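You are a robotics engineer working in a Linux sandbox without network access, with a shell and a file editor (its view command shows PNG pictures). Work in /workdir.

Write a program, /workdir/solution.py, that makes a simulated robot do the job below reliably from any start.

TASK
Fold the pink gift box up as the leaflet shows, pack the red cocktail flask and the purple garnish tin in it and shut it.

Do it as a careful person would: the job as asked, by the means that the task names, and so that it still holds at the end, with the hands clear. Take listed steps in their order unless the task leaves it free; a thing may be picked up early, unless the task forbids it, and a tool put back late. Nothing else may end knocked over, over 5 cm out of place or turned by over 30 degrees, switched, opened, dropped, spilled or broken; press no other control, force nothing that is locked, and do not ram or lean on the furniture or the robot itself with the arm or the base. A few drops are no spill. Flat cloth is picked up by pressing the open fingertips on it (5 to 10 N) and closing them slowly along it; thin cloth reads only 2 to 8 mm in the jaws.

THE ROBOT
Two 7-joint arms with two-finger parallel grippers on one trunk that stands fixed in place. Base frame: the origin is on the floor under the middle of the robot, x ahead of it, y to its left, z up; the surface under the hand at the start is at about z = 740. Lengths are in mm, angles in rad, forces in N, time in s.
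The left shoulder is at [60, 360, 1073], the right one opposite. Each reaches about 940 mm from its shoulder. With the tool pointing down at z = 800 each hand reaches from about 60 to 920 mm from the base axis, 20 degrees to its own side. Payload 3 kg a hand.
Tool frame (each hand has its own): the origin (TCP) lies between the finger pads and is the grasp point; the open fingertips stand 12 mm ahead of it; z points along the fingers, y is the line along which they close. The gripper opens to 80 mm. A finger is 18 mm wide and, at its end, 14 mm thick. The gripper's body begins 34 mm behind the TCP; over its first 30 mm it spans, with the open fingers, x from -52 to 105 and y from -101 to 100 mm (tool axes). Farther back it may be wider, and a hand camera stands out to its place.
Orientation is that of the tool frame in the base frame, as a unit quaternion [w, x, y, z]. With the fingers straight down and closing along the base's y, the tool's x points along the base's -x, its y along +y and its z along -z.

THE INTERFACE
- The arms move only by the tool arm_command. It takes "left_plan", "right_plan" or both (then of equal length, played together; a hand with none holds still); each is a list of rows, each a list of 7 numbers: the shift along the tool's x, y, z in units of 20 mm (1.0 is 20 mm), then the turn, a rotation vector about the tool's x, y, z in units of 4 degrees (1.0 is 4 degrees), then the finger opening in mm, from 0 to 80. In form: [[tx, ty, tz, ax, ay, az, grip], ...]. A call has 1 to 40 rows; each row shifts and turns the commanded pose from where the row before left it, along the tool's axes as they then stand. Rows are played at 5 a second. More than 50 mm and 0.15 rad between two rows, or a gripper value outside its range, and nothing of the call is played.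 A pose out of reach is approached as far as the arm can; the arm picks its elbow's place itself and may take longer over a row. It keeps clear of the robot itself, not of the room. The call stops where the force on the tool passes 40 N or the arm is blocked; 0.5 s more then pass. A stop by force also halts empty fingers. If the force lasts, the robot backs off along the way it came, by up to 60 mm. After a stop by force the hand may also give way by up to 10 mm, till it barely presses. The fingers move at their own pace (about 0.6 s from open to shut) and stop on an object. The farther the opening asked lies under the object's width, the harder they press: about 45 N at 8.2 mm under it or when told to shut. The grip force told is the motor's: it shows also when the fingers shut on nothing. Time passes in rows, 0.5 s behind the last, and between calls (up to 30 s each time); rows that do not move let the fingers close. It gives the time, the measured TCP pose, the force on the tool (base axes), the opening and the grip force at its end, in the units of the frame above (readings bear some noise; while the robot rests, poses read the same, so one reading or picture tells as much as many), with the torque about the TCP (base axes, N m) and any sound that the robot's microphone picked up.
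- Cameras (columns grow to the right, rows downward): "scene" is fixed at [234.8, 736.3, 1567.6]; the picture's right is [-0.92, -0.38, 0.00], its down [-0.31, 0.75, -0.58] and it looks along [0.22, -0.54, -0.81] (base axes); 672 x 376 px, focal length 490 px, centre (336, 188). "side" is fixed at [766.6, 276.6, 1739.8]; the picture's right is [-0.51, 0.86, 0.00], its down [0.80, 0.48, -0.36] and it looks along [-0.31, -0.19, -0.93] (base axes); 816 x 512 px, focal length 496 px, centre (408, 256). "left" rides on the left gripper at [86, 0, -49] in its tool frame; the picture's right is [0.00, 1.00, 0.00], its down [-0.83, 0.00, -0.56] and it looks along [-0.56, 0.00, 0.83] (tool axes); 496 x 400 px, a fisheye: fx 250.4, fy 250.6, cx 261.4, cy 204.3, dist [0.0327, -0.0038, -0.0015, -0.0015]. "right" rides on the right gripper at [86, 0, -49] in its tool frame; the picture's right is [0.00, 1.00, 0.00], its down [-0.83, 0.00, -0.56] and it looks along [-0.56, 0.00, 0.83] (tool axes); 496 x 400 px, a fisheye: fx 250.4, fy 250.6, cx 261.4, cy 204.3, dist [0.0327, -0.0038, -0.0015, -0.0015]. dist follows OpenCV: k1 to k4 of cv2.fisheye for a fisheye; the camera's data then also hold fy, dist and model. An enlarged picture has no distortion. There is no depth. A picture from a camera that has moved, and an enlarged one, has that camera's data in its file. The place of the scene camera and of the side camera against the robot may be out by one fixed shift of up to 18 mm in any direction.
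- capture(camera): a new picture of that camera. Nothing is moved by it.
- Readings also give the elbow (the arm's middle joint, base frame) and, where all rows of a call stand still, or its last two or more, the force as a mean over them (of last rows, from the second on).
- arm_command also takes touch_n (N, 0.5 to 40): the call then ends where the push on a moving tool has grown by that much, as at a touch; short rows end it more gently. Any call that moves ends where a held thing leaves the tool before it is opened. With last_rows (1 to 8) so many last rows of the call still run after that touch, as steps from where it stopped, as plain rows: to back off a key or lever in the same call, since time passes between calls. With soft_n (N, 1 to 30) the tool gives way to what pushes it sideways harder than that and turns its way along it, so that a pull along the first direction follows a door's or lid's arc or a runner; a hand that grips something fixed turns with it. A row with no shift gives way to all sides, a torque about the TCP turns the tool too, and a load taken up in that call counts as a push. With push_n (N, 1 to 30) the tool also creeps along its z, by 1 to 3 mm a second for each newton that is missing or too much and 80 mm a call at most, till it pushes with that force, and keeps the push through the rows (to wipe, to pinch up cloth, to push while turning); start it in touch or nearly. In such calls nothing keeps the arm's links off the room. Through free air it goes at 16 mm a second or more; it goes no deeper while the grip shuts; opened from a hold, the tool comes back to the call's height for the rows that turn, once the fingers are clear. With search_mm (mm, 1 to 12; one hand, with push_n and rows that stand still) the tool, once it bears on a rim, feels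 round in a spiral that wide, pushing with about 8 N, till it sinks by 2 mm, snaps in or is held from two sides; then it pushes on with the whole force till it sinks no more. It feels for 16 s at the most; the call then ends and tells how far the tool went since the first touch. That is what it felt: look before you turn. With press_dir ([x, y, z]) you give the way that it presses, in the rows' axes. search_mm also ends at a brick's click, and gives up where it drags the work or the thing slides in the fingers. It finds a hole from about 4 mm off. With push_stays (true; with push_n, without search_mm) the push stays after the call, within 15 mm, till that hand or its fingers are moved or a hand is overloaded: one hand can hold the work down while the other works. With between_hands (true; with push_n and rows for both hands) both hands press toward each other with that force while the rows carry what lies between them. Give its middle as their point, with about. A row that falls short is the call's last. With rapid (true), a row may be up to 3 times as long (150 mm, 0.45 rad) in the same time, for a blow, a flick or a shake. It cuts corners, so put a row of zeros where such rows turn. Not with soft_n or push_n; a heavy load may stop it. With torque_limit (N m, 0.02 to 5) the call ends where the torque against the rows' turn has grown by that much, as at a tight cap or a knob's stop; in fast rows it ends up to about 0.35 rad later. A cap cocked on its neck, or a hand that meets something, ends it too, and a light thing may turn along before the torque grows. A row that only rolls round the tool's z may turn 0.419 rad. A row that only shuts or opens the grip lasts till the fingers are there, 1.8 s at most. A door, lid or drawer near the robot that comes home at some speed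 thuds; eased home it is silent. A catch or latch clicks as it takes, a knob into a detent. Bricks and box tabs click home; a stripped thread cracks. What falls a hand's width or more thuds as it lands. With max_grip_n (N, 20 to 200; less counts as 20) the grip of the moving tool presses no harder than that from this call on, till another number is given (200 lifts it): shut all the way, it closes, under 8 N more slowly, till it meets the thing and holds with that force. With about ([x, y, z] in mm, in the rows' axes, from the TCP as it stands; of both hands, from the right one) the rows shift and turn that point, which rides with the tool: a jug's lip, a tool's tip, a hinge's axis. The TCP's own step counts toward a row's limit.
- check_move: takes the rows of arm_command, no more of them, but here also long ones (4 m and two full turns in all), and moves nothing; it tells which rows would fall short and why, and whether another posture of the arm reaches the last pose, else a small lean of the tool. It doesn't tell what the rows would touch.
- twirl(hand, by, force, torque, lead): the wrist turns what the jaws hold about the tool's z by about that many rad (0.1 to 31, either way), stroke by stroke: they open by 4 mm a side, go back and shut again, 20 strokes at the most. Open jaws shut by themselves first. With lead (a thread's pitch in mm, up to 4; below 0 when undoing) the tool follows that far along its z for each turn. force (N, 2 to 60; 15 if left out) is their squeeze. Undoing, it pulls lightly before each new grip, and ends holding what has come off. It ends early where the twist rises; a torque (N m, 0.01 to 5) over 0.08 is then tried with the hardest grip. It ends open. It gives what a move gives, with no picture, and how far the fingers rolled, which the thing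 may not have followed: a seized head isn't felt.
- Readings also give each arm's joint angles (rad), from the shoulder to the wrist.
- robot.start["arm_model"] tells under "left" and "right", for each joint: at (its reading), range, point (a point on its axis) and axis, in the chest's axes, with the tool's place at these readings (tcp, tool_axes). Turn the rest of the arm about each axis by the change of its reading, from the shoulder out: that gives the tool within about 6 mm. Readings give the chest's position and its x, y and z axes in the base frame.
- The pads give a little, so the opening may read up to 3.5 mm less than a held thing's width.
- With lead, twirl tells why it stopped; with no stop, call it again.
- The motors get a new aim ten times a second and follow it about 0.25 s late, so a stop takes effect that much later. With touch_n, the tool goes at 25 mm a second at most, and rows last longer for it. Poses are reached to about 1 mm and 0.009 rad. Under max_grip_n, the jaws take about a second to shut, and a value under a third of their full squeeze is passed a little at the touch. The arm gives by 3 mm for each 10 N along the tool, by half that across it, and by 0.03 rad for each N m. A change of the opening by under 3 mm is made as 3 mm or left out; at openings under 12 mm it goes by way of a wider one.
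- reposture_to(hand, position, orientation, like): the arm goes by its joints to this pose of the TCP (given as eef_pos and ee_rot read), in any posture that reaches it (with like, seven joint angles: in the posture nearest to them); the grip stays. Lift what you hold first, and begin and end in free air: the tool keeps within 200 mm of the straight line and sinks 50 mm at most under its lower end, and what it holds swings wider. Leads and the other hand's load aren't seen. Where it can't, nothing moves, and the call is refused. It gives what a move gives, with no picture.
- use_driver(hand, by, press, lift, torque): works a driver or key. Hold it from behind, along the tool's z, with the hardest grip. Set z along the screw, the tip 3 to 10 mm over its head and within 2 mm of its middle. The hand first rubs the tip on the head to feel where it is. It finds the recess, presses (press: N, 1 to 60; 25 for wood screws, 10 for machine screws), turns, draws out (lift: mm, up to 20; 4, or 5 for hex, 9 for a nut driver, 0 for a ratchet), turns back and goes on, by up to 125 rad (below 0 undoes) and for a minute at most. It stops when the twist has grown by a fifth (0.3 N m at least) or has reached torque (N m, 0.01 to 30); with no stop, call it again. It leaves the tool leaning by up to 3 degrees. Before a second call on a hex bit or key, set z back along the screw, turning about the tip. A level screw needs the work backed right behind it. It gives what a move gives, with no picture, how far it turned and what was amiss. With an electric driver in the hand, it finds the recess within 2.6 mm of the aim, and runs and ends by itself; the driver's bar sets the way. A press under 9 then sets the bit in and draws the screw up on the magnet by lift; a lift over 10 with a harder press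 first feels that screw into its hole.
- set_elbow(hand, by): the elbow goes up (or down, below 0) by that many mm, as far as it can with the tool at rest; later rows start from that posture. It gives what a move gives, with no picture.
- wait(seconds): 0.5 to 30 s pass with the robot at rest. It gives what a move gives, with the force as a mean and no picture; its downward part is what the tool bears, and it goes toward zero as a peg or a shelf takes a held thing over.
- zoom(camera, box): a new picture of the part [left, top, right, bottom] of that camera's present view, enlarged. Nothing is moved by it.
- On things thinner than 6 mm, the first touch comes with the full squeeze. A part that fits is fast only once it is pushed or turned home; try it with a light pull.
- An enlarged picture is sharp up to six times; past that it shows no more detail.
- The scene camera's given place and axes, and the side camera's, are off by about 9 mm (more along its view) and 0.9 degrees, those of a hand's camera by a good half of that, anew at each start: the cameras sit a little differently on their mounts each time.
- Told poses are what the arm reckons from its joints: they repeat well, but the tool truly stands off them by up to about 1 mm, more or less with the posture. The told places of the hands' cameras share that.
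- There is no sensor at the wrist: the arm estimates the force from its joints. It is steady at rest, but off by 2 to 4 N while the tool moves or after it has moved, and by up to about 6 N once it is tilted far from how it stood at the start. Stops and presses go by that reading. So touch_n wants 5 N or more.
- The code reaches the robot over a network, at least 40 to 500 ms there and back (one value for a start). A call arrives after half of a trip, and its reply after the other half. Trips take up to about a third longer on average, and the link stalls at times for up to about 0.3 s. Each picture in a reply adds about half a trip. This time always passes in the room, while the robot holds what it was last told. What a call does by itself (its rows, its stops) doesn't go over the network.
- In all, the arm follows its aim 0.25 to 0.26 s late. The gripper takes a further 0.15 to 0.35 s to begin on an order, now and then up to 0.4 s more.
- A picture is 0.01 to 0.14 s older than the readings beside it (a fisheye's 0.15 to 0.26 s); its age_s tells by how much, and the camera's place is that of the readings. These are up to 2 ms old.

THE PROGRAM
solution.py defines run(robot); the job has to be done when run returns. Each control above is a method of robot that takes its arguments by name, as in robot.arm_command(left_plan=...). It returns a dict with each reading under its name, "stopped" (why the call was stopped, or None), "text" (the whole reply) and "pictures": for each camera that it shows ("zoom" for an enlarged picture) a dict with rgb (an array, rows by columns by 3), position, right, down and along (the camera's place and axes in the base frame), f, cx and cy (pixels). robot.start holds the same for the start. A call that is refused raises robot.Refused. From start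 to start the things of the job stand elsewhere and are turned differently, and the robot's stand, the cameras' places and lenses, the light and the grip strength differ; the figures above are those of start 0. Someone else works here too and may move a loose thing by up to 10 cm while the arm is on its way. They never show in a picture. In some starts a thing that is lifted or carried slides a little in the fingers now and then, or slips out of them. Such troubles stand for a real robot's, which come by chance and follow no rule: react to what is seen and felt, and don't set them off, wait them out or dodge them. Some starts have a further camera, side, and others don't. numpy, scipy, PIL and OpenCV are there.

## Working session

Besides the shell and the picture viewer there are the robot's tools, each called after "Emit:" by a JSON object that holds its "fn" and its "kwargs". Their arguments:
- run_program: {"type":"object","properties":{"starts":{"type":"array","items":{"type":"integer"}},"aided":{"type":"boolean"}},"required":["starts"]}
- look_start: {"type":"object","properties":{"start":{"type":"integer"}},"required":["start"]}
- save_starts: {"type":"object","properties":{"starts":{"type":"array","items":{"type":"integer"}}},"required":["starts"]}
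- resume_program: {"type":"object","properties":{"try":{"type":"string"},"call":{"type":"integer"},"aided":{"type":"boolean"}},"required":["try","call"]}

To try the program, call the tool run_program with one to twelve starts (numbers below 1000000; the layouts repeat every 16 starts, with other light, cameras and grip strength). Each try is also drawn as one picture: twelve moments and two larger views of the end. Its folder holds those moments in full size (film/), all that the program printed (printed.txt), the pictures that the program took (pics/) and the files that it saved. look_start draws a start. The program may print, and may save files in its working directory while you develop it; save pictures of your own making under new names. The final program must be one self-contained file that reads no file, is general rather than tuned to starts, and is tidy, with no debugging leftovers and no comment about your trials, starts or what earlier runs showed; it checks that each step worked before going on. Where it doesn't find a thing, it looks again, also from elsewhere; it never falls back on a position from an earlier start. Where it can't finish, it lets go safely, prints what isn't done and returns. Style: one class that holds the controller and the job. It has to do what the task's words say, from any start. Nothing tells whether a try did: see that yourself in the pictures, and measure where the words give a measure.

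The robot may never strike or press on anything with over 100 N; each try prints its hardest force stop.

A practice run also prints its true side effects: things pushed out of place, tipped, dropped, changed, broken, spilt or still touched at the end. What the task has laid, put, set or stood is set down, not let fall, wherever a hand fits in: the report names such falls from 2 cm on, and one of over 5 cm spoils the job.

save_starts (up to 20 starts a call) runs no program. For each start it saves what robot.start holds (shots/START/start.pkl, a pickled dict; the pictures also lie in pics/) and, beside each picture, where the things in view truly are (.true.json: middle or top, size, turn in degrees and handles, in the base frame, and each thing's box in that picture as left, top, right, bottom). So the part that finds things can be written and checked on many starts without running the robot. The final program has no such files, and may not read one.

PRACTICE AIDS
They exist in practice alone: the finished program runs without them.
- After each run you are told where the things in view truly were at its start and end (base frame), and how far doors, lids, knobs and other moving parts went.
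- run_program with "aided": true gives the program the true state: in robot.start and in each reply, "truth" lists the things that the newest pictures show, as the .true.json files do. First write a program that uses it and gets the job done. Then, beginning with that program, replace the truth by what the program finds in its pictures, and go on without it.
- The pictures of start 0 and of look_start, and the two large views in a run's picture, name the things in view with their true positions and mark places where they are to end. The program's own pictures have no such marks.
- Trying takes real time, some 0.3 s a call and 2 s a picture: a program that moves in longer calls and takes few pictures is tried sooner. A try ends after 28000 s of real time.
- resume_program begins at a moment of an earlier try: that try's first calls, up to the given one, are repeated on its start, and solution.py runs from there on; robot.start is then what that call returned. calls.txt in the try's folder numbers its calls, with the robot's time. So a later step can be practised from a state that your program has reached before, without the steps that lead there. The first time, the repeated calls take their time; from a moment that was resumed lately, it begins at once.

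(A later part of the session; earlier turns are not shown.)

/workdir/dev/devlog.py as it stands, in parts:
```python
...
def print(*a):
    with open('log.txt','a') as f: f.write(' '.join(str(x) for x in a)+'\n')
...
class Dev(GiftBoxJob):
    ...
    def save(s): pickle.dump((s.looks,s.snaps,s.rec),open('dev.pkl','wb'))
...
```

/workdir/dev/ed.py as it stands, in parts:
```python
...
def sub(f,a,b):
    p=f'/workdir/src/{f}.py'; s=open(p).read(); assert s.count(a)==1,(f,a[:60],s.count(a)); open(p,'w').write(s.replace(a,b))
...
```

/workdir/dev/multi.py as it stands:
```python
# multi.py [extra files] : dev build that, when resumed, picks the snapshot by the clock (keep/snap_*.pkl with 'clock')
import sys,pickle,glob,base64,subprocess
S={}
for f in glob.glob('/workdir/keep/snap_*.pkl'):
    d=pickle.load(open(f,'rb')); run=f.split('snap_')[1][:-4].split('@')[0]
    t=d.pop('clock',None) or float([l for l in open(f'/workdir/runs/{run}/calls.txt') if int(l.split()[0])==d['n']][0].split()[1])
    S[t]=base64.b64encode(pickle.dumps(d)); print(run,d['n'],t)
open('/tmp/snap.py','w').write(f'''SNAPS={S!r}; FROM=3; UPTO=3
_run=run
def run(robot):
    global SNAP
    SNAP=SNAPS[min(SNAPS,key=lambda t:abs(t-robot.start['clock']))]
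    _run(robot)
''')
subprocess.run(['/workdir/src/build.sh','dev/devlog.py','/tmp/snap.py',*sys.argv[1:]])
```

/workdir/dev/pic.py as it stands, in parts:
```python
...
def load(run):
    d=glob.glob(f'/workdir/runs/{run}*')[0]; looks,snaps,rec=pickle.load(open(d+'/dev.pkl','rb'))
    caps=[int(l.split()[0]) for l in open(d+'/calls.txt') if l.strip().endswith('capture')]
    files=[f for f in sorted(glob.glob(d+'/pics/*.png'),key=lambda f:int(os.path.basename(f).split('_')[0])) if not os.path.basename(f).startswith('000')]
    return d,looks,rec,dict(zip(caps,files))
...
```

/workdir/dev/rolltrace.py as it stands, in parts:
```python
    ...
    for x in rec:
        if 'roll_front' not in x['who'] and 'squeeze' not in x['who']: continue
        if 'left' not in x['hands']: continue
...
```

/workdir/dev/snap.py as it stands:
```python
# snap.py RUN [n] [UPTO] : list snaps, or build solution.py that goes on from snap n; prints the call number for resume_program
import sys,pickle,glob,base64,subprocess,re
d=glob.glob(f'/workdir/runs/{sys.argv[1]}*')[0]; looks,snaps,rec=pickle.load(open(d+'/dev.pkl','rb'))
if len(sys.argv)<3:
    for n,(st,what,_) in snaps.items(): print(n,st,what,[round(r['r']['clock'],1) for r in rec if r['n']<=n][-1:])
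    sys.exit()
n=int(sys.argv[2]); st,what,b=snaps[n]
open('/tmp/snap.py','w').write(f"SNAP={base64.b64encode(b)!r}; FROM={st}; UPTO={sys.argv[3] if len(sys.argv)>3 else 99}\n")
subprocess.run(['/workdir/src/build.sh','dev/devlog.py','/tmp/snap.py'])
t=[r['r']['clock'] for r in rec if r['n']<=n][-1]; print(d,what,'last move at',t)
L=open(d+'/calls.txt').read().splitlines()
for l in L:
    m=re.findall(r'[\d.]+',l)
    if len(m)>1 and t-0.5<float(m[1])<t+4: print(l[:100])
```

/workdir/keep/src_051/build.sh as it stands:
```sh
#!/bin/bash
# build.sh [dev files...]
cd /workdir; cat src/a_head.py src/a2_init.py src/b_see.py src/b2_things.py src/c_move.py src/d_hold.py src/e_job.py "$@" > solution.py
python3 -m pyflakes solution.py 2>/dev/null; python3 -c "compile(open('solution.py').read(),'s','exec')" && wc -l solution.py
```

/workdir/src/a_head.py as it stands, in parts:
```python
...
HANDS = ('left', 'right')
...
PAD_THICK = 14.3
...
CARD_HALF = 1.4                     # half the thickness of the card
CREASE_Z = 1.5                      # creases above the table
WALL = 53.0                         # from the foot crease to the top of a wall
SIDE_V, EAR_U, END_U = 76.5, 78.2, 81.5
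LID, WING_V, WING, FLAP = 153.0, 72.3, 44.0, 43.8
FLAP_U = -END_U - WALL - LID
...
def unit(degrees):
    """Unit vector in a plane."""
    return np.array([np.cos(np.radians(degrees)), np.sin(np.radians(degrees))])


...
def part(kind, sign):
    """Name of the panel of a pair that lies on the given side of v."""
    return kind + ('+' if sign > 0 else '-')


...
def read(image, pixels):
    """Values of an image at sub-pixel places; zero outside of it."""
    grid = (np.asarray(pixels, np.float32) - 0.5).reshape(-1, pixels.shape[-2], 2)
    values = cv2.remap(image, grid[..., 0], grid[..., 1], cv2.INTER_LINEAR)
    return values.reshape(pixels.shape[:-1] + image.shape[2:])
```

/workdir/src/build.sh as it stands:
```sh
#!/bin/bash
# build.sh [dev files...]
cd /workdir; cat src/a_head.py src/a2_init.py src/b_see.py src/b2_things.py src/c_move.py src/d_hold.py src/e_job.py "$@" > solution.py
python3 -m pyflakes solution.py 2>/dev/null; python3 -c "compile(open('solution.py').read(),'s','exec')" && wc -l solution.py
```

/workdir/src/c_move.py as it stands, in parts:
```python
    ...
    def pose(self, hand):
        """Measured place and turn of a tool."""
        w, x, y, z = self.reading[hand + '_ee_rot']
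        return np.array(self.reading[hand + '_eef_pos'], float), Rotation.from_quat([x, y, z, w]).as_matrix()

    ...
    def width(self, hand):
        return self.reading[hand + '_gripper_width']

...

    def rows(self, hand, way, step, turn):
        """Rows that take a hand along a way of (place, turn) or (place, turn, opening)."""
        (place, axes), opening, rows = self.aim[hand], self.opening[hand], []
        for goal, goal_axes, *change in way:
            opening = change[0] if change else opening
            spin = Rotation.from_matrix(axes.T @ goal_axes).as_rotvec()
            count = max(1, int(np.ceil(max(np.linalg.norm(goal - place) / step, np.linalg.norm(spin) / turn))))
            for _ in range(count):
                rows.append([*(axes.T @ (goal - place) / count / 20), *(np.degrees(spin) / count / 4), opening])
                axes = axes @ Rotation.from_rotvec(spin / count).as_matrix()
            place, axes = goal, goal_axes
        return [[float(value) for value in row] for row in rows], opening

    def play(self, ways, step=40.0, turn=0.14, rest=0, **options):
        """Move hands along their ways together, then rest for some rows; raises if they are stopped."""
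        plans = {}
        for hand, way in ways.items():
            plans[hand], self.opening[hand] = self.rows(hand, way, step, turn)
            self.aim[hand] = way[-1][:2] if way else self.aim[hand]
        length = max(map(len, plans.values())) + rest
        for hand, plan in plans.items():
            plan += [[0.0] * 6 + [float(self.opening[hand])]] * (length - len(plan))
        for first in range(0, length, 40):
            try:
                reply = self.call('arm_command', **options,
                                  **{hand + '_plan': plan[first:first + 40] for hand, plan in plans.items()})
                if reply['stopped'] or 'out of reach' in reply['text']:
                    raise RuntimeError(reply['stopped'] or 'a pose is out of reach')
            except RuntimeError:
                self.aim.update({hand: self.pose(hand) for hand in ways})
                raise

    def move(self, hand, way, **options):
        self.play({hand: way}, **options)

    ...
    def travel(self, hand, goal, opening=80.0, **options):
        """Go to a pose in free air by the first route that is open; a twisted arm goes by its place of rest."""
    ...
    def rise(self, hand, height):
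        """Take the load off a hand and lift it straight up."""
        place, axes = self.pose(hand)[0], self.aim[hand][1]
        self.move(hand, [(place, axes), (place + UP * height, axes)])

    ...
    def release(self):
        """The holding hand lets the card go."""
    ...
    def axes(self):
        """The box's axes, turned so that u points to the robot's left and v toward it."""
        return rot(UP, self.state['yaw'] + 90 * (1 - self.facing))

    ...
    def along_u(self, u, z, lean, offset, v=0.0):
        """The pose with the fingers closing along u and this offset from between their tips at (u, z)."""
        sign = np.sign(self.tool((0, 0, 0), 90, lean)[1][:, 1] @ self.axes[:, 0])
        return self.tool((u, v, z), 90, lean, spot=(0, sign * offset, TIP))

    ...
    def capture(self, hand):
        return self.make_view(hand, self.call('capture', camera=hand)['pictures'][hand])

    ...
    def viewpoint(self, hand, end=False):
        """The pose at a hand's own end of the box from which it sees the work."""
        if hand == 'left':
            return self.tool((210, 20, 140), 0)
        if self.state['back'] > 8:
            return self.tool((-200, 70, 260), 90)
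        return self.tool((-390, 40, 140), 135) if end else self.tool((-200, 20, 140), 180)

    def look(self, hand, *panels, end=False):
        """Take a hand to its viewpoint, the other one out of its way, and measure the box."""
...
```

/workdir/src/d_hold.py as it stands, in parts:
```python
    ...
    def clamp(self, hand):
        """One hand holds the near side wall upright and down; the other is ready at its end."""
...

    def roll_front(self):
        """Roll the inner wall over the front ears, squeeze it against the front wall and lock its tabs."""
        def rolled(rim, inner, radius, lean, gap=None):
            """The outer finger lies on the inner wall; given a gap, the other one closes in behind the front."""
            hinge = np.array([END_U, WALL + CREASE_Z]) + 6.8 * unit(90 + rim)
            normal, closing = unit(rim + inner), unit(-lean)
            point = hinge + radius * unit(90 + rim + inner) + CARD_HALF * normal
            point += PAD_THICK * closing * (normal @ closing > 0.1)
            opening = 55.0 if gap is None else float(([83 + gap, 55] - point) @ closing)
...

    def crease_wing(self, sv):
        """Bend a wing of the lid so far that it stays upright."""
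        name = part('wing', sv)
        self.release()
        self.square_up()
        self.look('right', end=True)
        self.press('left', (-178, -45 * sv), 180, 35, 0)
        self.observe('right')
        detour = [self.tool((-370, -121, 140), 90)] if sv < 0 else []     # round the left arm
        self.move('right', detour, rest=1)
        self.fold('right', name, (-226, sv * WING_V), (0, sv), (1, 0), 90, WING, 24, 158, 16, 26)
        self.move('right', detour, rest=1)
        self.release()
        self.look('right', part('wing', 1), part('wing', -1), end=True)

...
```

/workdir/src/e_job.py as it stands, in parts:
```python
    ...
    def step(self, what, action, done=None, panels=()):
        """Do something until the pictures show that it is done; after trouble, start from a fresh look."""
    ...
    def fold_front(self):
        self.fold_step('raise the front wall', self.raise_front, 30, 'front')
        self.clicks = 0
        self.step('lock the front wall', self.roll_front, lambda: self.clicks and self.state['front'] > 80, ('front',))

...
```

Emit:
{"fn": "resume_program", "kwargs": {"try": "052_start53", "call": 232, "aided": true}}

```text
start 53: the program ran to its end; ended at 414 s after 31 calls; force stops 0; side effects: none; picture: runs/054_start53/film.png
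truly, at the start (base frame, mm): pink gift box middle [588.0, 75.0, 741.0], turned 172.0 degrees; red cocktail flask middle [637.0, -339.0, 749.0], turned 161.0 degrees; pink gift box inside top [588.0, 74.0, 743.0], turned 172.0 degrees; purple garnish tin middle [532.0, -333.0, 748.0], turned -108.0 degrees; pink gift box front wall middle [604.0, 182.0, 741.0], turned to -0.0 degrees (shut 90.0, open 0.0); pink gift box wall top middle [608.0, 212.0, 741.0], turned to -0.0 degrees (shut 90.0, open 0.0); pink gift box inner wall middle [612.0, 241.0, 741.0], turned to -0.0 degrees (shut 90.0, open 0.0); pink gift box right front ear middle [502.0, 197.0, 741.0], turned to -0.0 degrees (shut 90.0, open 0.0); pink gift box left front ear middle [706.0, 167.0, 741.0], turned to -0.0 degrees (shut 90.0, open 0.0); pink gift box right side middle [486.0, 90.0, 741.0], turned to -0.0 degrees (shut 90.0, open 0.0); pink gift box left side middle [690.0, 60.0, 741.0], turned to -0.0 degrees (shut 90.0, open 0.0); pink gift box lid flap middle [543.0, -231.0, 741.0], turned to 0.0 degrees (shut 90.0, open 0.0); pink gift box back wall middle [573.0, -32.0, 741.0], turned to -0.0 degrees (shut 90.0, open 0.0); pink gift box right back ear middle [471.0, -16.0, 741.0], turned to 0.0 degrees (shut 90.0, open 0.0); pink gift box left back ear middle [675.0, -46.0, 741.0], turned to 0.0 degrees (shut 90.0, open 0.0); leaflet middle [891.0, 310.0, 873.0], turned -86.0 degrees
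truly, at the end (base frame, mm): pink gift box middle [553.0, 176.0, 742.0], turned 178.0 degrees; red cocktail flask middle [637.0, -339.0, 749.0], turned 161.0 degrees; pink gift box inside top [553.0, 174.0, 743.0], turned 178.0 degrees; purple garnish tin middle [532.0, -333.0, 748.0], turned -108.0 degrees; pink gift box lid middle [547.0, -35.0, 741.0], turned to 0.1 degrees (shut 90.0, open 0.0); pink gift box wall top middle [555.0, 254.0, 795.0], turned to 89.9 degrees (shut 90.0, open 0.0); pink gift box right lid wing middle [455.0, -36.0, 742.0], turned to 0.0 degrees (shut 90.0, open 0.0); pink gift box right back ear middle [503.0, 94.0, 769.0], turned to 80.0 degrees (shut 90.0, open 0.0); pink gift box back wall middle [550.0, 67.0, 742.0], turned to -0.2 degrees (shut 90.0, open 0.0); pink gift box front wall middle [555.0, 258.0, 768.0], turned to 89.5 degrees (shut 90.0, open 0.0); pink gift box right front ear middle [507.0, 255.0, 768.0], turned to 89.6 degrees (shut 90.0, open 0.0); pink gift box left back ear middle [598.0, 92.0, 769.0], turned to 80.9 degrees (shut 90.0, open 0.0); pink gift box inner wall middle [555.0, 250.0, 768.0], turned to 89.4 degrees (shut 90.0, open 0.0); pink gift box lid flap middle [545.0, -134.0, 742.0], turned to 0.0 degrees (shut 90.0, open 0.0); pink gift box left lid wing middle [639.0, -41.0, 742.0], turned to 0.0 degrees (shut 90.0, open 0.0); pink gift box left front ear middle [602.0, 253.0, 768.0], turned to 89.6 degrees (shut 90.0, open 0.0)
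truly, parts that move: pink gift box front wall turns from 90 (shut) to 0 (open) degrees: -0 at the start, -1.5 to 91.2 on the way, 89.5 at the end; pink gift box wall top turns from 90 (shut) to 0 (open) degrees: -0 at the start, -0.3 to 97.7 on the way, 89.9 at the end; pink gift box inner wall turns from 90 (shut) to 0 (open) degrees: -0 at the start, -0.2 to 102.2 on the way, 89.4 at the end; pink gift box right front ear turns from 90 (shut) to 0 (open) degrees: -0 at the start, -0 to 139.2 on the way, 89.6 at the end; pink gift box left front ear turns from 90 (shut) to 0 (open) degrees: -0 at the start, -0.3 to 140.6 on the way, 89.6 at the end; pink gift box right side turns from 90 (shut) to 0 (open) degrees: -0 at the start, -0 to 127.3 on the way, 89.2 at the end; pink gift box left side turns from 90 (shut) to 0 (open) degrees: -0 at the start, -0 to 134.5 on the way, 89.2 at the end; pink gift box lid flap turns from 90 (shut) to 0 (open) degrees: 0 at the start, 0 to 0 on the way, 0 at the end
```

```bash
cd /workdir; python3 dev/rolltrace.py 054; cat runs/054_start53/log.txt | cut -c1-200 | tail
```

```text
--- 054_start53
   ears [87, 83, 90, 78] err [-1.3  1.9]
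   #234 [217.5  45.4] F[0 1] g55 [49, 1, 1, 87, 83] 
   #235 [122.2  61.4] F[3 0] g55 [90, 3, 3, 90, 90] 
   #236 [104.7  58.5] F[9 1] g54 [91, 32, 10, 109, 97] 
   #237 [67.9 63.1] F[5 3] g55 [91, 52, 16, 104, 98] 
   #238 [69.7 43.3] F[-1  6] g56 [88, 78, 23, 90, 94] 
   #239 [62.3 36.7] F[8 7] g41 [90, 92, 21, 91, 93] 
   #240 [64.9 28.9] F[ 4 -1] g27 [90, 98, 45, 90, 91] stopped in row 3 (left hand): the held t
   #241 [61.4 29. ] F[11  7] g36 [90, 95, 34, 90, 90] 
   #242 [64.8 23.5] F[ 8 10] g27 [90, 98, 51, 90, 90] stopped in row 4 (left hand): the held t
   #243 [64.4 20.5] F[2 5] g28 [90, 98, 52, 90, 90] 
   #250 [73.3 17.9] F[0 3] g38 [89, 96, 56, 90, 90] 
   #251 [82.8 16. ] F[-1 10] g19 [90, 77, 102, 90, 90] stopped in row 5 (left hand): the held t
   #252 [82.9 13.2] F[0 2] g19 [90, 78, 102, 90, 90] 
   #253 [79.3 14.2] F[1 2] g11 [90, 79, 102, 90, 90] 
   #254 [77.3 14.6] F[-1  1] g9 [90, 79, 102, 90, 90] 
   #255 [77.3 10.8] F[ 0 24] g9 [90, 81, 99, 90, 90] 
   #256 [77.4 11. ] F[1 1] g40 [90, 81, 98, 90, 90] 
   #257 [77.5 13.9] F[-1  1] g40 [90, 81, 98, 90, 90] 
   #258 [76.5  9.5] F[-1 26] g40 [90, 90, 89, 90, 90] 
   #259 [ 77.1 108.7] F[ 0 -2] g40 [90, 90, 89, 90, 90] 
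   #260 [ 77.9 108.8] F[0 0] g40 [90, 90, 89, 90, 90] 
  NOTE #240 squeeze/roll_front: stopped in row 3 (left hand): the held thing left the tool; the commanded pose is now the measured one
  NOTE #242 squeeze/roll_front: stopped in row 4 (left hand): the held thing left the tool; the commanded pose is now the measured one
  NOTE #251 squeeze/roll_front: stopped in row 5 (left hand): the held thing left the tool; the commanded pose is now the measured one
  NOTE #255 squeeze/roll_front: heard: click, click
[414] #263 roll_front l n71 1.00 (551,175,88) e[-2.1 -0.3 -0.4] fr88/90
The box is folded, packed and shut.
END 413.6 T(553,176,88) fr90 ri90 in89 fe+90 be+80 fe-90 be-81
```

```bash
cd /workdir; python3 - <<'EOF'
from PIL import Image
fs=['052_start53/pics/307_left','052_start53/pics/310_left','052_start53/pics/313_right','052_start53/pics/319_left','052_start53/pics/350_left','052_start53/pics/360_left']
W=Image.new('RGB',(496*3,800))
for i,f in enumerate(fs): W.paste(Image.open(f'runs/{f}.png'),(496*(i%3),400*(i//3)))
W.save('dev/a.png')
EOF
```

```text
(no output)
```

View /workdir/dev/a.png

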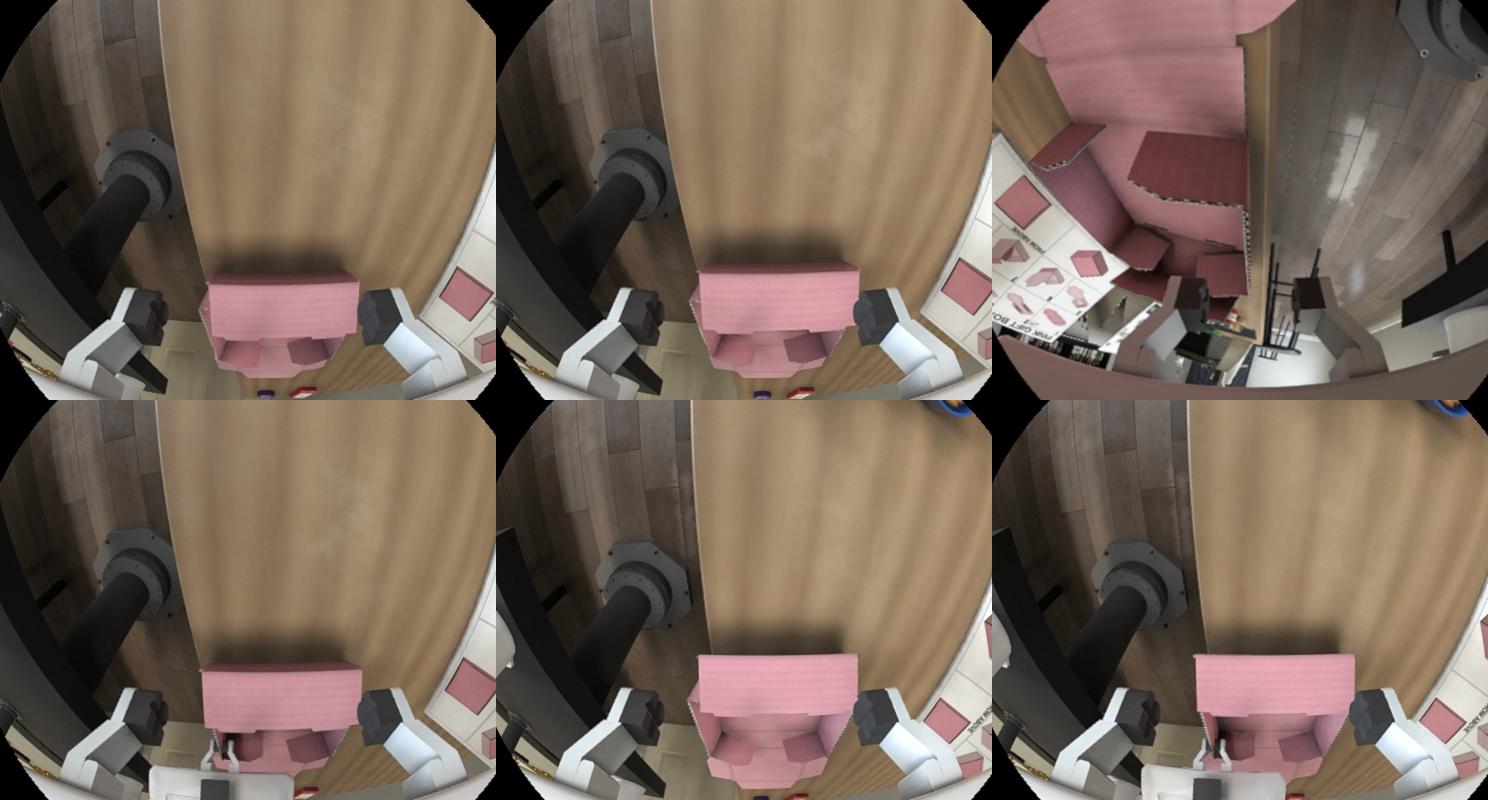

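Emit:
{"fn": "resume_program", "kwargs": {"try": "052_start56", "call": 291, "aided": true}}

```text
start 56: the program ran to its end; ended at 528 s after 30 calls; force stops 0; side effects: none; picture: runs/055_start56/film.png
truly, at the start (base frame, mm): pink gift box middle [571.0, 160.0, 741.0], turned -150.0 degrees; red cocktail flask middle [535.0, -191.0, 749.0], turned -138.0 degrees; pink gift box inside top [572.0, 158.0, 743.0], turned -150.0 degrees; purple garnish tin middle [853.0, -189.0, 748.0], turned 52.0 degrees; pink gift box left side middle [660.0, 212.0, 741.0], turned to -0.0 degrees (shut 90.0, open 0.0); pink gift box lid flap middle [727.0, -107.0, 741.0], turned to 0.0 degrees (shut 90.0, open 0.0); pink gift box left front ear middle [606.0, 305.0, 741.0], turned to -0.0 degrees (shut 90.0, open 0.0); pink gift box right lid wing middle [599.0, -72.0, 741.0], turned to 0.0 degrees (shut 90.0, open 0.0); leaflet middle [824.0, 422.0, 873.0], turned -82.0 degrees; pink gift box front wall middle [516.0, 253.0, 741.0], turned to -0.0 degrees (shut 90.0, open 0.0); pink gift box left back ear middle [714.0, 119.0, 741.0], turned to 0.0 degrees (shut 90.0, open 0.0); pink gift box wall top middle [501.0, 279.0, 741.0], turned to -0.0 degrees (shut 90.0, open 0.0); pink gift box lid middle [677.0, -22.0, 741.0], turned to 0.0 degrees (shut 90.0, open 0.0); pink gift box inner wall middle [486.0, 305.0, 741.0], turned to -0.0 degrees (shut 90.0, open 0.0); pink gift box back wall middle [625.0, 66.0, 741.0], turned to -0.0 degrees (shut 90.0, open 0.0); pink gift box right side middle [482.0, 108.0, 741.0], turned to -0.0 degrees (shut 90.0, open 0.0)
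truly, at the end (base frame, mm): pink gift box middle [501.0, 165.0, 742.0], turned -179.0 degrees; red cocktail flask middle [655.0, -210.0, 749.0], turned -93.0 degrees; pink gift box inside top [501.0, 163.0, 743.0], turned -179.0 degrees; purple garnish tin middle [793.0, -180.0, 748.0], turned 52.0 degrees; pink gift box lid middle [505.0, -46.0, 741.0], turned to 0.1 degrees (shut 90.0, open 0.0); pink gift box wall top middle [500.0, 244.0, 795.0], turned to 89.6 degrees (shut 90.0, open 0.0); pink gift box right lid wing middle [413.0, -51.0, 742.0], turned to 0.0 degrees (shut 90.0, open 0.0); pink gift box right back ear middle [455.0, 81.0, 769.0], turned to 80.4 degrees (shut 90.0, open 0.0); pink gift box back wall middle [503.0, 57.0, 742.0], turned to -0.2 degrees (shut 90.0, open 0.0); pink gift box front wall middle [500.0, 247.0, 768.0], turned to 89.5 degrees (shut 90.0, open 0.0); pink gift box left back ear middle [551.0, 83.0, 769.0], turned to 81.5 degrees (shut 90.0, open 0.0); pink gift box right front ear middle [452.0, 243.0, 768.0], turned to 89.6 degrees (shut 90.0, open 0.0); pink gift box inner wall middle [500.0, 240.0, 768.0], turned to 89.6 degrees (shut 90.0, open 0.0); pink gift box lid flap middle [507.0, -144.0, 742.0], turned to 0.0 degrees (shut 90.0, open 0.0); pink gift box left lid wing middle [598.0, -48.0, 742.0], turned to 0.1 degrees (shut 90.0, open 0.0); pink gift box left front ear middle [548.0, 244.0, 768.0], turned to 89.6 degrees (shut 90.0, open 0.0)
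truly, parts that move: pink gift box left side turns from 90 (shut) to 0 (open) degrees: -0 at the start, -0 to 130.5 on the way, 89.2 at the end; pink gift box lid flap turns from 90 (shut) to 0 (open) degrees: 0 at the start, 0 to 0 on the way, 0 at the end; pink gift box left front ear turns from 90 (shut) to 0 (open) degrees: -0 at the start, -0 to 140.9 on the way, 89.6 at the end; pink gift box right lid wing turns from 90 (shut) to 0 (open) degrees: 0 at the start, 0 to 0 on the way, 0 at the end; pink gift box front wall turns from 90 (shut) to 0 (open) degrees: -0 at the start, -1.6 to 91.2 on the way, 89.5 at the end; pink gift box left back ear turns from 90 (shut) to 0 (open) degrees: 0 at the start, -0.5 to 139.9 on the way, 81.5 at the end; pink gift box wall top turns from 90 (shut) to 0 (open) degrees: -0 at the start, -0.3 to 97.1 on the way, 89.6 at the end; pink gift box lid turns from 90 (shut) to 0 (open) degrees: 0 at the start, -0.2 to 0.1 on the way, 0.1 at the end
```

```bash
cd /workdir; python3 dev/rolltrace.py 055
```

```text
--- 055_start56
   ears [87, 83, 90, 75] err [-0.9 -0.1]
   #294 [216.9  45.9] F[-1  0] g55 [50, 1, 1, 87, 83] 
   #295 [122.9  61.9] F[2 0] g55 [89, 4, 3, 90, 89] 
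   #296 [105.5  57.9] F[ 7 -2] g54 [91, 29, 10, 107, 98] 
   #297 [67.7 62.9] F[3 2] g54 [91, 55, 12, 101, 103] 
   #298 [70.  43.3] F[-1  4] g55 [86, 88, 13, 89, 98] 
   #299 [63.3 39.5] F[ 9 13] g41 [87, 87, 25, 89, 98] 
   #300 [63.2 28.5] F[7 9] g36 [90, 91, 39, 91, 92] 
   #301 [66.3 24. ] F[ 0 -2] g27 [90, 96, 52, 90, 90] stopped in row 3 (left hand): the held t
   #302 [65.7 21.6] F[4 5] g29 [90, 97, 51, 90, 90] 
   #309 [74.5 18.8] F[-1 -1] g38 [89, 96, 56, 90, 90] 
   #310 [82.  18.1] F[-3  9] g21 [90, 73, 97, 90, 90] 
   #311 [79.6 16.2] F[0 2] g12 [90, 69, 109, 90, 90] 
   #312 [77.5 14.8] F[-2 -1] g9 [90, 73, 107, 90, 90] 
   #313 [77.2 10.6] F[-3 19] g9 [90, 81, 100, 90, 90] 
   #314 [77.  10.7] F[-3 -1] g40 [90, 81, 98, 90, 90] 
   #315 [77.6 13.8] F[-1  0] g40 [90, 81, 98, 90, 90] 
   #316 [75.9  9.5] F[ 0 25] g40 [90, 90, 90, 90, 90] 
   #317 [ 76.2 109.2] F[ 0 -1] g40 [90, 90, 90, 90, 90] 
   #318 [ 76.5 109.5] F[-2  0] g40 [90, 90, 90, 90, 90] 
```

```bash
cd /workdir; python3 - <<'EOF'
import pickle
for run,n,op,hold in(('052_start56',309,38.,None),('052_start53',238,55.,'right')):
    d=pickle.load(open(f'keep/snap_{run}.pkl','rb')); d['n']=n; d['opening']={'left':op,'right':0. if hold else 80.}; d['holder']=hold
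    pickle.dump(d,open(f'keep/snap_{run}@{n}.pkl','wb'))
EOF
cat > dev/q1.py <<'EOF'
def rolled(self,rim, inner, radius, lean, gap=None):
    hinge = np.array([END_U, WALL + CREASE_Z]) + 6.8 * unit(90 + rim)
    normal, closing = unit(rim + inner), unit(-lean)
    point = hinge + radius * unit(90 + rim + inner) + CARD_HALF * normal
    point += PAD_THICK * closing * (normal @ closing > 0.1)
    opening = 55.0 if gap is None else float(([83 + gap, 55] - point) @ closing)
    return *self.along_u(*point, lean, -opening / 2), opening
def squeeze(self,pose, step=6):
    for _ in range(4):
        try: return self.move('left', [pose], step=step, rest=3)
        except RuntimeError as stop:
            if 'left the tool' not in str(stop): raise
def roll_front(s):
    s.move('left',[],rest=1)
    if s.holder:
        for fold in ((92, 23, 38, 16, 3), (92, 38, 41, 12, 1), (92, 53, 42, 7, 0)): squeeze(s,rolled(s,*fold))
        s.release(); s.travel('right', s.viewpoint('right')); squeeze(s,rolled(s,95, 62, 45, -16, 0))
    s.capture('right')
    for fold in ((70, 110, 46, -16, -2), (70, 110, 43, -6, -2),(70, 110, 42, 0, -2)):
        squeeze(s,rolled(s,*fold)); s.capture('right'); s.capture('left')
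Dev.fold_front=roll_front
Dev.stand_clear=lambda s:None
EOF
python3 dev/multi.py dev/q1.py
```

```text
1737 solution.py
052_start56 291 472.8
052_start56 309 506.7
052_start53 238 375.7
052_start53 232 361.5
052_start48 250 390.0
```

Emit:
{"fn": "resume_program", "kwargs": {"try": "052_start56", "call": 309, "aided": true}}

```text
start 56: the program ran to its end; ended at 517 s after 12 calls; force stops 0; side effects: gift box front is still touched; gift box inner is still touched; picture: runs/056_start56/film.png
truly, at the start (base frame, mm): pink gift box middle [571.0, 160.0, 741.0], turned -150.0 degrees; red cocktail flask middle [535.0, -191.0, 749.0], turned -138.0 degrees; pink gift box inside top [572.0, 158.0, 743.0], turned -150.0 degrees; purple garnish tin middle [853.0, -189.0, 748.0], turned 52.0 degrees; pink gift box left side middle [660.0, 212.0, 741.0], turned to -0.0 degrees (shut 90.0, open 0.0); pink gift box lid flap middle [727.0, -107.0, 741.0], turned to 0.0 degrees (shut 90.0, open 0.0); pink gift box left front ear middle [606.0, 305.0, 741.0], turned to -0.0 degrees (shut 90.0, open 0.0); pink gift box right lid wing middle [599.0, -72.0, 741.0], turned to 0.0 degrees (shut 90.0, open 0.0); leaflet middle [824.0, 422.0, 873.0], turned -82.0 degrees; pink gift box front wall middle [516.0, 253.0, 741.0], turned to -0.0 degrees (shut 90.0, open 0.0); pink gift box left back ear middle [714.0, 119.0, 741.0], turned to 0.0 degrees (shut 90.0, open 0.0); pink gift box wall top middle [501.0, 279.0, 741.0], turned to -0.0 degrees (shut 90.0, open 0.0); pink gift box lid middle [677.0, -22.0, 741.0], turned to 0.0 degrees (shut 90.0, open 0.0); pink gift box inner wall middle [486.0, 305.0, 741.0], turned to -0.0 degrees (shut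 90.0, open 0.0); pink gift box back wall middle [625.0, 66.0, 741.0], turned to -0.0 degrees (shut 90.0, open 0.0); pink gift box right side middle [482.0, 108.0, 741.0], turned to -0.0 degrees (shut 90.0, open 0.0)
truly, at the end (base frame, mm): pink gift box middle [501.0, 166.0, 742.0], turned -179.0 degrees; red cocktail flask middle [655.0, -210.0, 749.0], turned -93.0 degrees; pink gift box inside top [501.0, 164.0, 744.0], turned -179.0 degrees; purple garnish tin middle [793.0, -180.0, 748.0], turned 52.0 degrees; pink gift box front wall middle [499.0, 247.0, 769.0], turned to 89.7 degrees (shut 90.0, open 0.0); pink gift box inner wall middle [500.0, 241.0, 771.0], turned to 100.5 degrees (shut 90.0, open 0.0); pink gift box wall top middle [499.0, 244.0, 796.0], turned to 79.9 degrees (shut 90.0, open 0.0); pink gift box left front ear middle [547.0, 245.0, 770.0], turned to 89.6 degrees (shut 90.0, open 0.0); pink gift box right front ear middle [452.0, 243.0, 770.0], turned to 89.6 degrees (shut 90.0, open 0.0); pink gift box left side middle [578.0, 167.0, 769.0], turned to 88.8 degrees (shut 90.0, open 0.0); pink gift box right side middle [424.0, 164.0, 769.0], turned to 88.8 degrees (shut 90.0, open 0.0); pink gift box lid middle [506.0, -46.0, 742.0], turned to 0.3 degrees (shut 90.0, open 0.0); pink gift box right lid wing middle [414.0, -51.0, 742.0], turned to 0.0 degrees (shut 90.0, open 0.0); pink gift box left back ear middle [551.0, 84.0, 769.0], turned to 81.5 degrees (shut 90.0, open 0.0); pink gift box right back ear middle [455.0, 81.0, 769.0], turned to 80.5 degrees (shut 90.0, open 0.0); pink gift box back wall middle [504.0, 57.0, 742.0], turned to 0.0 degrees (shut 90.0, open 0.0)
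truly, parts that move: pink gift box left side turns from 90 (shut) to 0 (open) degrees: -0 at the start, -0 to 91.5 on the way, 88.8 at the end; pink gift box lid flap turns from 90 (shut) to 0 (open) degrees: 0 at the start, 0 to 0 on the way, 0 at the end; pink gift box left front ear turns from 90 (shut) to 0 (open) degrees: -0 at the start, -0 to 102.5 on the way, 89.6 at the end; pink gift box right lid wing turns from 90 (shut) to 0 (open) degrees: 0 at the start, 0 to 0 on the way, 0 at the end; pink gift box front wall turns from 90 (shut) to 0 (open) degrees: -0 at the start, -0 to 91.2 on the way, 89.7 at the end; pink gift box left back ear turns from 90 (shut) to 0 (open) degrees: 0 at the start, 0 to 82.1 on the way, 81.5 at the end; pink gift box wall top turns from 90 (shut) to 0 (open) degrees: -0 at the start, -0 to 96.9 on the way, 79.9 at the end; pink gift box lid turns from 90 (shut) to 0 (open) degrees: 0 at the start, -0.1 to 0.3 on the way, 0.3 at the end
```

Emit:
{"fn": "resume_program", "kwargs": {"try": "052_start53", "call": 238, "aided": true}}

```text
start 53: the program ran to its end; ended at 399 s after 23 calls; force stops 0; side effects: gift box is still touched; gift box front is still touched; gift box inner is still touched; gift box roll is still touched; picture: runs/057_start53/film.png
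truly, at the start (base frame, mm): pink gift box middle [588.0, 75.0, 741.0], turned 172.0 degrees; red cocktail flask middle [637.0, -339.0, 749.0], turned 161.0 degrees; pink gift box inside top [588.0, 74.0, 743.0], turned 172.0 degrees; purple garnish tin middle [532.0, -333.0, 748.0], turned -108.0 degrees; pink gift box front wall middle [604.0, 182.0, 741.0], turned to -0.0 degrees (shut 90.0, open 0.0); pink gift box wall top middle [608.0, 212.0, 741.0], turned to -0.0 degrees (shut 90.0, open 0.0); pink gift box inner wall middle [612.0, 241.0, 741.0], turned to -0.0 degrees (shut 90.0, open 0.0); pink gift box right front ear middle [502.0, 197.0, 741.0], turned to -0.0 degrees (shut 90.0, open 0.0); pink gift box left front ear middle [706.0, 167.0, 741.0], turned to -0.0 degrees (shut 90.0, open 0.0); pink gift box right side middle [486.0, 90.0, 741.0], turned to -0.0 degrees (shut 90.0, open 0.0); pink gift box left side middle [690.0, 60.0, 741.0], turned to -0.0 degrees (shut 90.0, open 0.0); pink gift box lid flap middle [543.0, -231.0, 741.0], turned to 0.0 degrees (shut 90.0, open 0.0); pink gift box back wall middle [573.0, -32.0, 741.0], turned to -0.0 degrees (shut 90.0, open 0.0); pink gift box right back ear middle [471.0, -16.0, 741.0], turned to 0.0 degrees (shut 90.0, open 0.0); pink gift box left back ear middle [675.0, -46.0, 741.0], turned to 0.0 degrees (shut 90.0, open 0.0); leaflet middle [891.0, 310.0, 873.0], turned -86.0 degrees
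truly, at the end (base frame, mm): pink gift box middle [551.0, 180.0, 768.0], turned 179.0 degrees; red cocktail flask middle [637.0, -339.0, 749.0], turned 161.0 degrees; pink gift box inside top [551.0, 178.0, 770.0], turned 179.0 degrees; purple garnish tin middle [532.0, -333.0, 748.0], turned -108.0 degrees; pink gift box front wall middle [553.0, 265.0, 769.0], turned to 90.4 degrees (shut 90.0, open 0.0); pink gift box inner wall middle [553.0, 256.0, 779.0], turned to 124.7 degrees (shut 90.0, open 0.0); pink gift box wall top middle [553.0, 272.0, 798.0], turned to 37.5 degrees (shut 90.0, open 0.0); pink gift box right front ear middle [504.0, 264.0, 771.0], turned to 89.8 degrees (shut 90.0, open 0.0); pink gift box left front ear middle [601.0, 262.0, 771.0], turned to 89.8 degrees (shut 90.0, open 0.0); pink gift box lid middle [547.0, -24.0, 826.0], turned to -1.0 degrees (shut 90.0, open 0.0); pink gift box right lid wing middle [454.0, -25.0, 827.0], turned to 0.0 degrees (shut 90.0, open 0.0); pink gift box right side middle [473.0, 189.0, 794.0], turned to 87.2 degrees (shut 90.0, open 0.0); pink gift box lid flap middle [545.0, -119.0, 851.0], turned to 0.0 degrees (shut 90.0, open 0.0); pink gift box left side middle [629.0, 186.0, 794.0], turned to 87.2 degrees (shut 90.0, open 0.0); pink gift box left lid wing middle [639.0, -29.0, 827.0], turned to 0.1 degrees (shut 90.0, open 0.0); pink gift box back wall middle [549.0, 76.0, 800.0], turned to -2.3 degrees (shut 90.0, open 0.0)
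truly, parts that move: pink gift box front wall turns from 90 (shut) to 0 (open) degrees: -0 at the start, -0 to 91.2 on the way, 90.4 at the end; pink gift box wall top turns from 90 (shut) to 0 (open) degrees: -0 at the start, -0 to 47.3 on the way, 37.5 at the end; pink gift box inner wall turns from 90 (shut) to 0 (open) degrees: -0 at the start, -0 to 124.7 on the way, 124.7 at the end; pink gift box right front ear turns from 90 (shut) to 0 (open) degrees: -0 at the start, -0 to 108.6 on the way, 89.8 at the end; pink gift box left front ear turns from 90 (shut) to 0 (open) degrees: -0 at the start, -0 to 98.3 on the way, 89.8 at the end; pink gift box right side turns from 90 (shut) to 0 (open) degrees: -0 at the start, -0 to 90 on the way, 87.2 at the end; pink gift box left side turns from 90 (shut) to 0 (open) degrees: -0 at the start, -0 to 87.2 on the way, 87.2 at the end; pink gift box lid flap turns from 90 (shut) to 0 (open) degrees: 0 at the start, 0 to 0 on the way, 0 at the end
```

```bash
cd /workdir; python3 dev/rolltrace.py 056 057
```

```text
--- 056_start56
   ears [90, 90, 90, 90] err [-4.5  1. ]
   #310 [74.9 18. ] F[1 0] g38 [89, 96, 57, 90, 90] 
   #312 [81.2 17.2] F[-3  9] g21 [90, 72, 98, 91, 91] 
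   #315 [79.5 14.2] F[-3  1] g11 [90, 79, 101, 90, 90] stopped in row 4 (left hand): the held t
   #316 [79.4 14.2] F[-3  0] g11 [90, 80, 100, 90, 90] 
   #319 [77.4 15.1] F[-2 -1] g9 [90, 80, 100, 90, 90] 
--- 057_start53
   ears [90, 95, 90, 83] err [1.  3.4]
   #239 [70.8 42.9] F[-1  5] g56 [90, 42, 62, 90, 95] 
   #240 [62.4 34.5] F[4 7] g41 [90, 47, 75, 90, 94] 
   #241 [64.8 28.6] F[1 2] g36 [88, 44, 92, 90, 89] stopped in row 3 (left hand): the held t
   #242 [62.4 27.3] F[5 5] g36 [90, 43, 93, 90, 92] 
   #243 [66.7 21.9] F[ 4 10] g27 [89, 45, 107, 90, 90] stopped in row 4 (left hand): the held t
   #244 [65.7 19.4] F[4 3] g27 [90, 42, 111, 90, 90] 
   #251 [73.9 18. ] F[-1  0] g38 [89, 39, 110, 90, 90] 
   #253 [82.6 13.1] F[-2  1] g28 [90, 42, 119, 90, 90] 
   #256 [79.6 14.2] F[0 1] g27 [90, 38, 124, 90, 90] 
   #259 [77.2 14.8] F[-1  1] g26 [90, 38, 125, 90, 90] 
```

```bash
cd /workdir; cp -r src keep/src_052; cat dev/ed.py; python3 - <<'EOF'
import sys; sys.path.insert(0,'dev')
from ed import *
s=open('src/d_hold.py').read()
a=s.index('    def roll_front(self):'); b=s.index('    def crease_wing(self')
new='''    def on_strip(self, rim, inner, radius, lean, gap=None):
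        """Pose with one finger on the inner wall; given a gap, the other one closes in behind the front wall."""
        hinge = np.array([END_U, WALL + CREASE_Z]) + RIM * unit(90 + rim)
        normal, closing = unit(rim + inner), unit(-lean)
        point = hinge + radius * unit(90 + rim + inner) + CARD_HALF * normal
        point += PAD_THICK * closing * (normal @ closing > 0)
        opening = 55.0 if gap is None else float(([83 + gap, 55] - point) @ closing)
        return *self.along_u(*point, lean, -opening / 2), opening

    @staticmethod
    def insist(action, *arguments, **options):
        """Go on with a move that is stopped as the card gives way between the fingers."""
        for _ in range(3):
            with suppress(RuntimeError):
                return action(*arguments, **options)
        return action(*arguments, **options)

    def squeeze(self, pose, step=4.0):
        self.insist(self.move, 'left', [pose], step=step, rest=3, gradual=True)

    def bend_rim(self):
        """Bend the strip over the front ears. Pushed close to its creases, it gives at the lower one first."""
        way = [self.along_u(u, z, 20, -27.5 - PAD_THICK) for u, z in ((178, 60), (150, 66), (120, 74), (95, 75))]
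        self.travel('left', way[0], 55)
        self.move('left', way[1:] + [self.on_strip(0, 0, 14, 20)], step=12)
        self.state.update(rim=50.0, inner=10.0)
        folds = (15, 14, 20), (30, 14, 20), (45, 14, 16), (60, 13, 5), (75, 12, -6), (88, 11, -14)
        self.move('left', [self.on_strip(rim, 10, *rest) for rim, *rest in folds], step=3, turn=0.07, rest=10)
        folds = (72, 10, 18, 0), (68, 10, 22, 20), (68, 12, 38, 20)
        self.move('left', [self.on_strip(*fold) for fold in folds], step=5, turn=0.1, rest=1)
        # drawing back eases the front wall off the ears, which would else stand under the strip
        folds = (68, 12, 31, 20), (75, 14, 29, 20), (85, 17, 30, 20)
        self.move('left', [self.on_strip(*fold) for fold in folds], step=4, rest=1)

    def catch_strip(self):
        """Stand the front wall up again and bring a finger over the strip, which is bent already."""
        way = [self.along_u(u, z, lean, 40) for u, z, lean in ((150, 36, 32), (112, 38, 34), (87, 46, 42))]
        self.travel('left', way[0])
        self.move('left', way[1:], step=8, rest=1)
        self.squeeze((*self.along_u(87, 46, 42, 28), 56.0), 2)

    def lock_tabs(self):
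        """Squeeze the inner wall against the front wall and press it down until its tabs click."""
        for fold in ((92, 23, 38, 16, 3), (92, 38, 41, 12, 1), (92, 53, 42, 7, 0)):
            self.squeeze(self.on_strip(*fold))
        self.state.update(rim=55.0, inner=45.0)
        self.holder = None
        self.insist(self.let_go, 'right')
        self.insist(self.travel, 'right', self.viewpoint('right'))
        for firmness in (2, 5, 8):      # leaning inward, the fingers lift the tabs as they drag over the base
            self.squeeze(self.on_strip(95, 62, 45, -16, 0))
            for radius, lean, gap in ((44, -16, -firmness), (43, -6, -firmness), (42, 0, -2)):
                self.squeeze(self.on_strip(70, 110, radius, lean, gap), 2)
            if self.width('left') < 12:
                self.squeeze(self.along_u(78.1, 1, 0, 0), 2)    # the palm presses the tabs into their slots
            if self.clicks:     # free of the fingers, the inner wall can sink the rest of the way
                self.insist(self.grip, 'left', 40)
                self.rise('left', 3)
                self.squeeze(self.along_u(77, 0, 0, 0), 2)
                walls = [part(kind, sv) for kind in ('side', 'front ear') for sv in (1, -1)]
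                self.state.update(dict.fromkeys([*STRIP, *walls], 90.0))
                return
        raise RuntimeError('the tabs do not click')

    def roll_front(self):
        """Roll the inner wall over the front ears and lock it."""
        self.clamp('right')
        self.clicks = 0
        try:
            if self.state['rim'] + self.state['inner'] < 65:
                self.bend_rim()
            else:
                self.catch_strip()
            self.lock_tabs()
        except RuntimeError:
            self.opening['left'] = 80.0     # or the strip, springing back, would cling to the fingers
            raise
        self.rise('left', 100)
        self.look('left', 'front')

'''
open('src/d_hold.py','w').write(s[:a]+new+s[b:])
sub('a_head',"SIDE_V, EAR_U, END_U = 76.5, 78.2, 81.5\n","RIM = 6.8                           # the narrow top of the front wall\nSTRIP = ('front', 'rim', 'inner')   # the panels that make the front wall\nSIDE_V, EAR_U, END_U = 76.5, 78.2, 81.5\n")
sub('e_job',"""        self.clicks = 0
        self.step('lock the front wall', self.roll_front, lambda: self.clicks and self.state['front'] > 80, ('front',))""",
"""        self.step('lock the front wall', self.roll_front, lambda: self.clicks and self.state['front'] > 80, STRIP)""")
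sub('c_move','''    def rows(self, hand, way, step, turn):
        """Rows that take a hand along a way of (place, turn) or (place, turn, opening)."""
        (place, axes), opening, rows = self.aim[hand], self.opening[hand], []
        for goal, goal_axes, *change in way:
            opening = change[0] if change else opening
''','''    def rows(self, hand, way, step, turn, gradual=False):
        """Rows that take a hand along a way of (place, turn) or (place, turn, opening).

        The fingers move at the start of each leg or, if gradual, in steps along it.
        """
        (place, axes), opening, rows = self.aim[hand], self.opening[hand], []
        for goal, goal_axes, *change in way:
            before, opening = opening, change[0] if change else opening
''')
sub('c_move','''            for _ in range(count):
                rows.append([*(axes.T @ (goal - place) / count / 20), *(np.degrees(spin) / count / 4), opening])
''','''            for left in range(count)[::-1]:
                lag = gradual * 4 * int((before - opening) * left / count / 4)
                rows.append([*(axes.T @ (goal - place) / count / 20), *(np.degrees(spin) / count / 4), opening + lag])
''')
sub('c_move',"def play(self, ways, step=40.0, turn=0.14, rest=0, **options):","def play(self, ways, step=40.0, turn=0.14, rest=0, gradual=False, **options):")
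sub('c_move',"self.rows(hand, way, step, turn)\n            self.aim","self.rows(hand, way, step, turn, gradual)\n            self.aim")
sub('c_move','''                if reply['stopped'] or 'out of reach' in reply['text']:
''','''                if reply['stopped']:    # both hands start anew from where they are
                    self.aim = {hand: self.pose(hand) for hand in HANDS}
                if reply['stopped'] or 'out of reach' in reply['text']:
''')
EOF
cat dev/mall.sh; src/build.sh; python3 - <<'EOF'
import pickle,glob,numpy as np
# check: after a stop of the left hand, is the right hand's commanded pose re-synced (force relaxes)?
for d in sorted(glob.glob('/workdir/runs/053*'))[:2]:
    rec=pickle.load(open(d+'/dev.pkl','rb'))[2]
    for x in rec:
        if 'roll_front' in x['who'] and x['r']['right_gripper_width']<10: print(x['n'],np.round(x['r']['right_eef_pos'],1),np.round(x['r']['right_ft_force']),np.round(np.array(x['r']['right_eef_pos'])-x['aim']['right'][0],1),bool(x['r']['stopped']))
EOF
```

```text
# from ed import sub, between : exact edits in src/
def sub(f,a,b):
    p=f'/workdir/src/{f}.py'; s=open(p).read(); assert s.count(a)==1,(f,a[:60],s.count(a)); open(p,'w').write(s.replace(a,b))
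def between(f,a,z,b):
    p=f'/workdir/src/{f}.py'; s=open(p).read(); i=s.index(a); j=s.index(z,i+1) if z else len(s); open(p,'w').write(s[:i]+b+s[j:])
#!/bin/bash
cd /workdir; python3 dev/mock3.py 0 1 2 3 4 5 6 7 > /tmp/m1.txt 2>&1 &  python3 dev/mock3.py 8 9 10 11 12 13 14 15 > /tmp/m2.txt 2>&1; wait; cat /tmp/m1.txt /tmp/m2.txt | grep -v 'hand-hand.*short 0\|^The box is folded\|r7$'
1656 solution.py
249 [367.5  95.2 783.8] [ 1. -3. 12.] [0.5 0.3 4.3] False
250 [367.5  95.2 783.8] [ 1. -3. 13.] [0.5 0.3 4.3] False
251 [367.6  94.2 783.8] [-1. -6. 14.] [ 0.6 -0.7  4.3] False
252 [367.9  94.  783.9] [ 1. -6. 14.] [ 0.9 -0.9  4.4] False
253 [367.9  94.2 783.9] [ 0. -5. 14.] [ 0.9 -0.7  4.4] False
254 [368.   94.7 783.9] [ 1. -4. 13.] [ 1.  -0.2  4.4] False
255 [367.9  93.9 783.9] [ 1. -3.  4.] [ 0.9 -1.   4.4] True
256 [368.   93.  783.9] [ 1. -6.  2.] [ 1.  -1.9  4.4] False
257 [368.1  92.9 784. ] [ 1. -2.  0.] [ 1.1 -2.   4.5] True
258 [368.1  92.5 783.9] [ 1. -3.  0.] [ 1.1 -2.4  4.4] False
259 [368.6  90.1 787.2] [ 1. -1. -4.] [ 0.5 -2.4  3.3] False
216 [466.1 122.8 784. ] [-0. -1.  9.] [1.  0.2 4.5] False
217 [466.1 122.8 784. ] [ 0. -1.  9.] [1.  0.2 4.5] False
218 [466.3 121.8 784.1] [-2. -5. 11.] [ 1.2 -0.8  4.6] False
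219 [466.5 121.7 784.1] [-1. -4. 11.] [ 1.4 -0.9  4.6] False
220 [466.5 121.8 784.1] [-1. -3. 10.] [ 1.4 -0.8  4.6] False
221 [466.5 121.9 784.1] [-0. -3. 10.] [ 1.4 -0.7  4.6] False
222 [466.5 120.4 784. ] [ 0. -1.  0.] [ 1.4 -2.2  4.5] True
223 [466.2 119.5 784.1] [-2. -5. -0.] [ 1.1 -3.1  4.6] False
224 [466.3 119.4 784.2] [ 0. -1. -2.] [ 1.2 -3.2  4.7] True
225 [466.2 119.2 784.1] [-0. -2. -2.] [ 1.1 -3.4  4.6] False
226 [466.5 117.  787.9] [-1.  2. -5.] [ 0.3 -2.2  3.8] False
```

```bash
cd /workdir; rm keep/snap_052_start53@238.pkl; cp solution.py /tmp/clean.py; grep -n "solution.py\|click\|roll" dev/mock3.py dev/mock2.py dev/mock.py | head -20; cat > dev/once.py <<'EOF'
def _once(s):
    s.state['y']+=ERR; s.roll_front()
Dev.fold_front=_once
Dev.stand_clear=lambda s:None
EOF
echo "ERR=0" > /tmp/err.py; python3 dev/multi.py dev/once.py /tmp/err.py; sed -i "s/if 'roll_front' not in x\['who'\] and 'squeeze' not in x\['who'\]: continue/if not any(w in x['who'] for w in('roll_front','squeeze','lock_tabs','bend_rim')): continue/" dev/rolltrace.py
```

```text
dev/mock3.py:5:G={}; exec(open('/workdir/solution.py').read(),G); G['print']=print
dev/mock3.py:47:        m.s['clock']+=len(left_plan or right_plan)*.2+.8; m.s['text']='heard: click'; m.sync()
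dev/mock2.py:1:# kinematic stand-in: catches slips in solution.py
dev/mock2.py:4:G={}; exec(open('/workdir/solution.py').read(),G); G['print']=print
dev/mock2.py:20:        m.s['clock']+=len(left_plan or right_plan)*.2+.8; m.s['text']='heard: click'
dev/mock.py:1:# kinematic stand-in to catch slips in solution.py before a real try
dev/mock.py:28:r=R(); runpy.run_path('/workdir/solution.py')['run'](r); print('mock ok',r.n,round(r.s['clock']))
1751 solution.py
052_start56 291 472.8
052_start56 309 506.7
052_start53 232 361.5
052_start48 250 390.0
```

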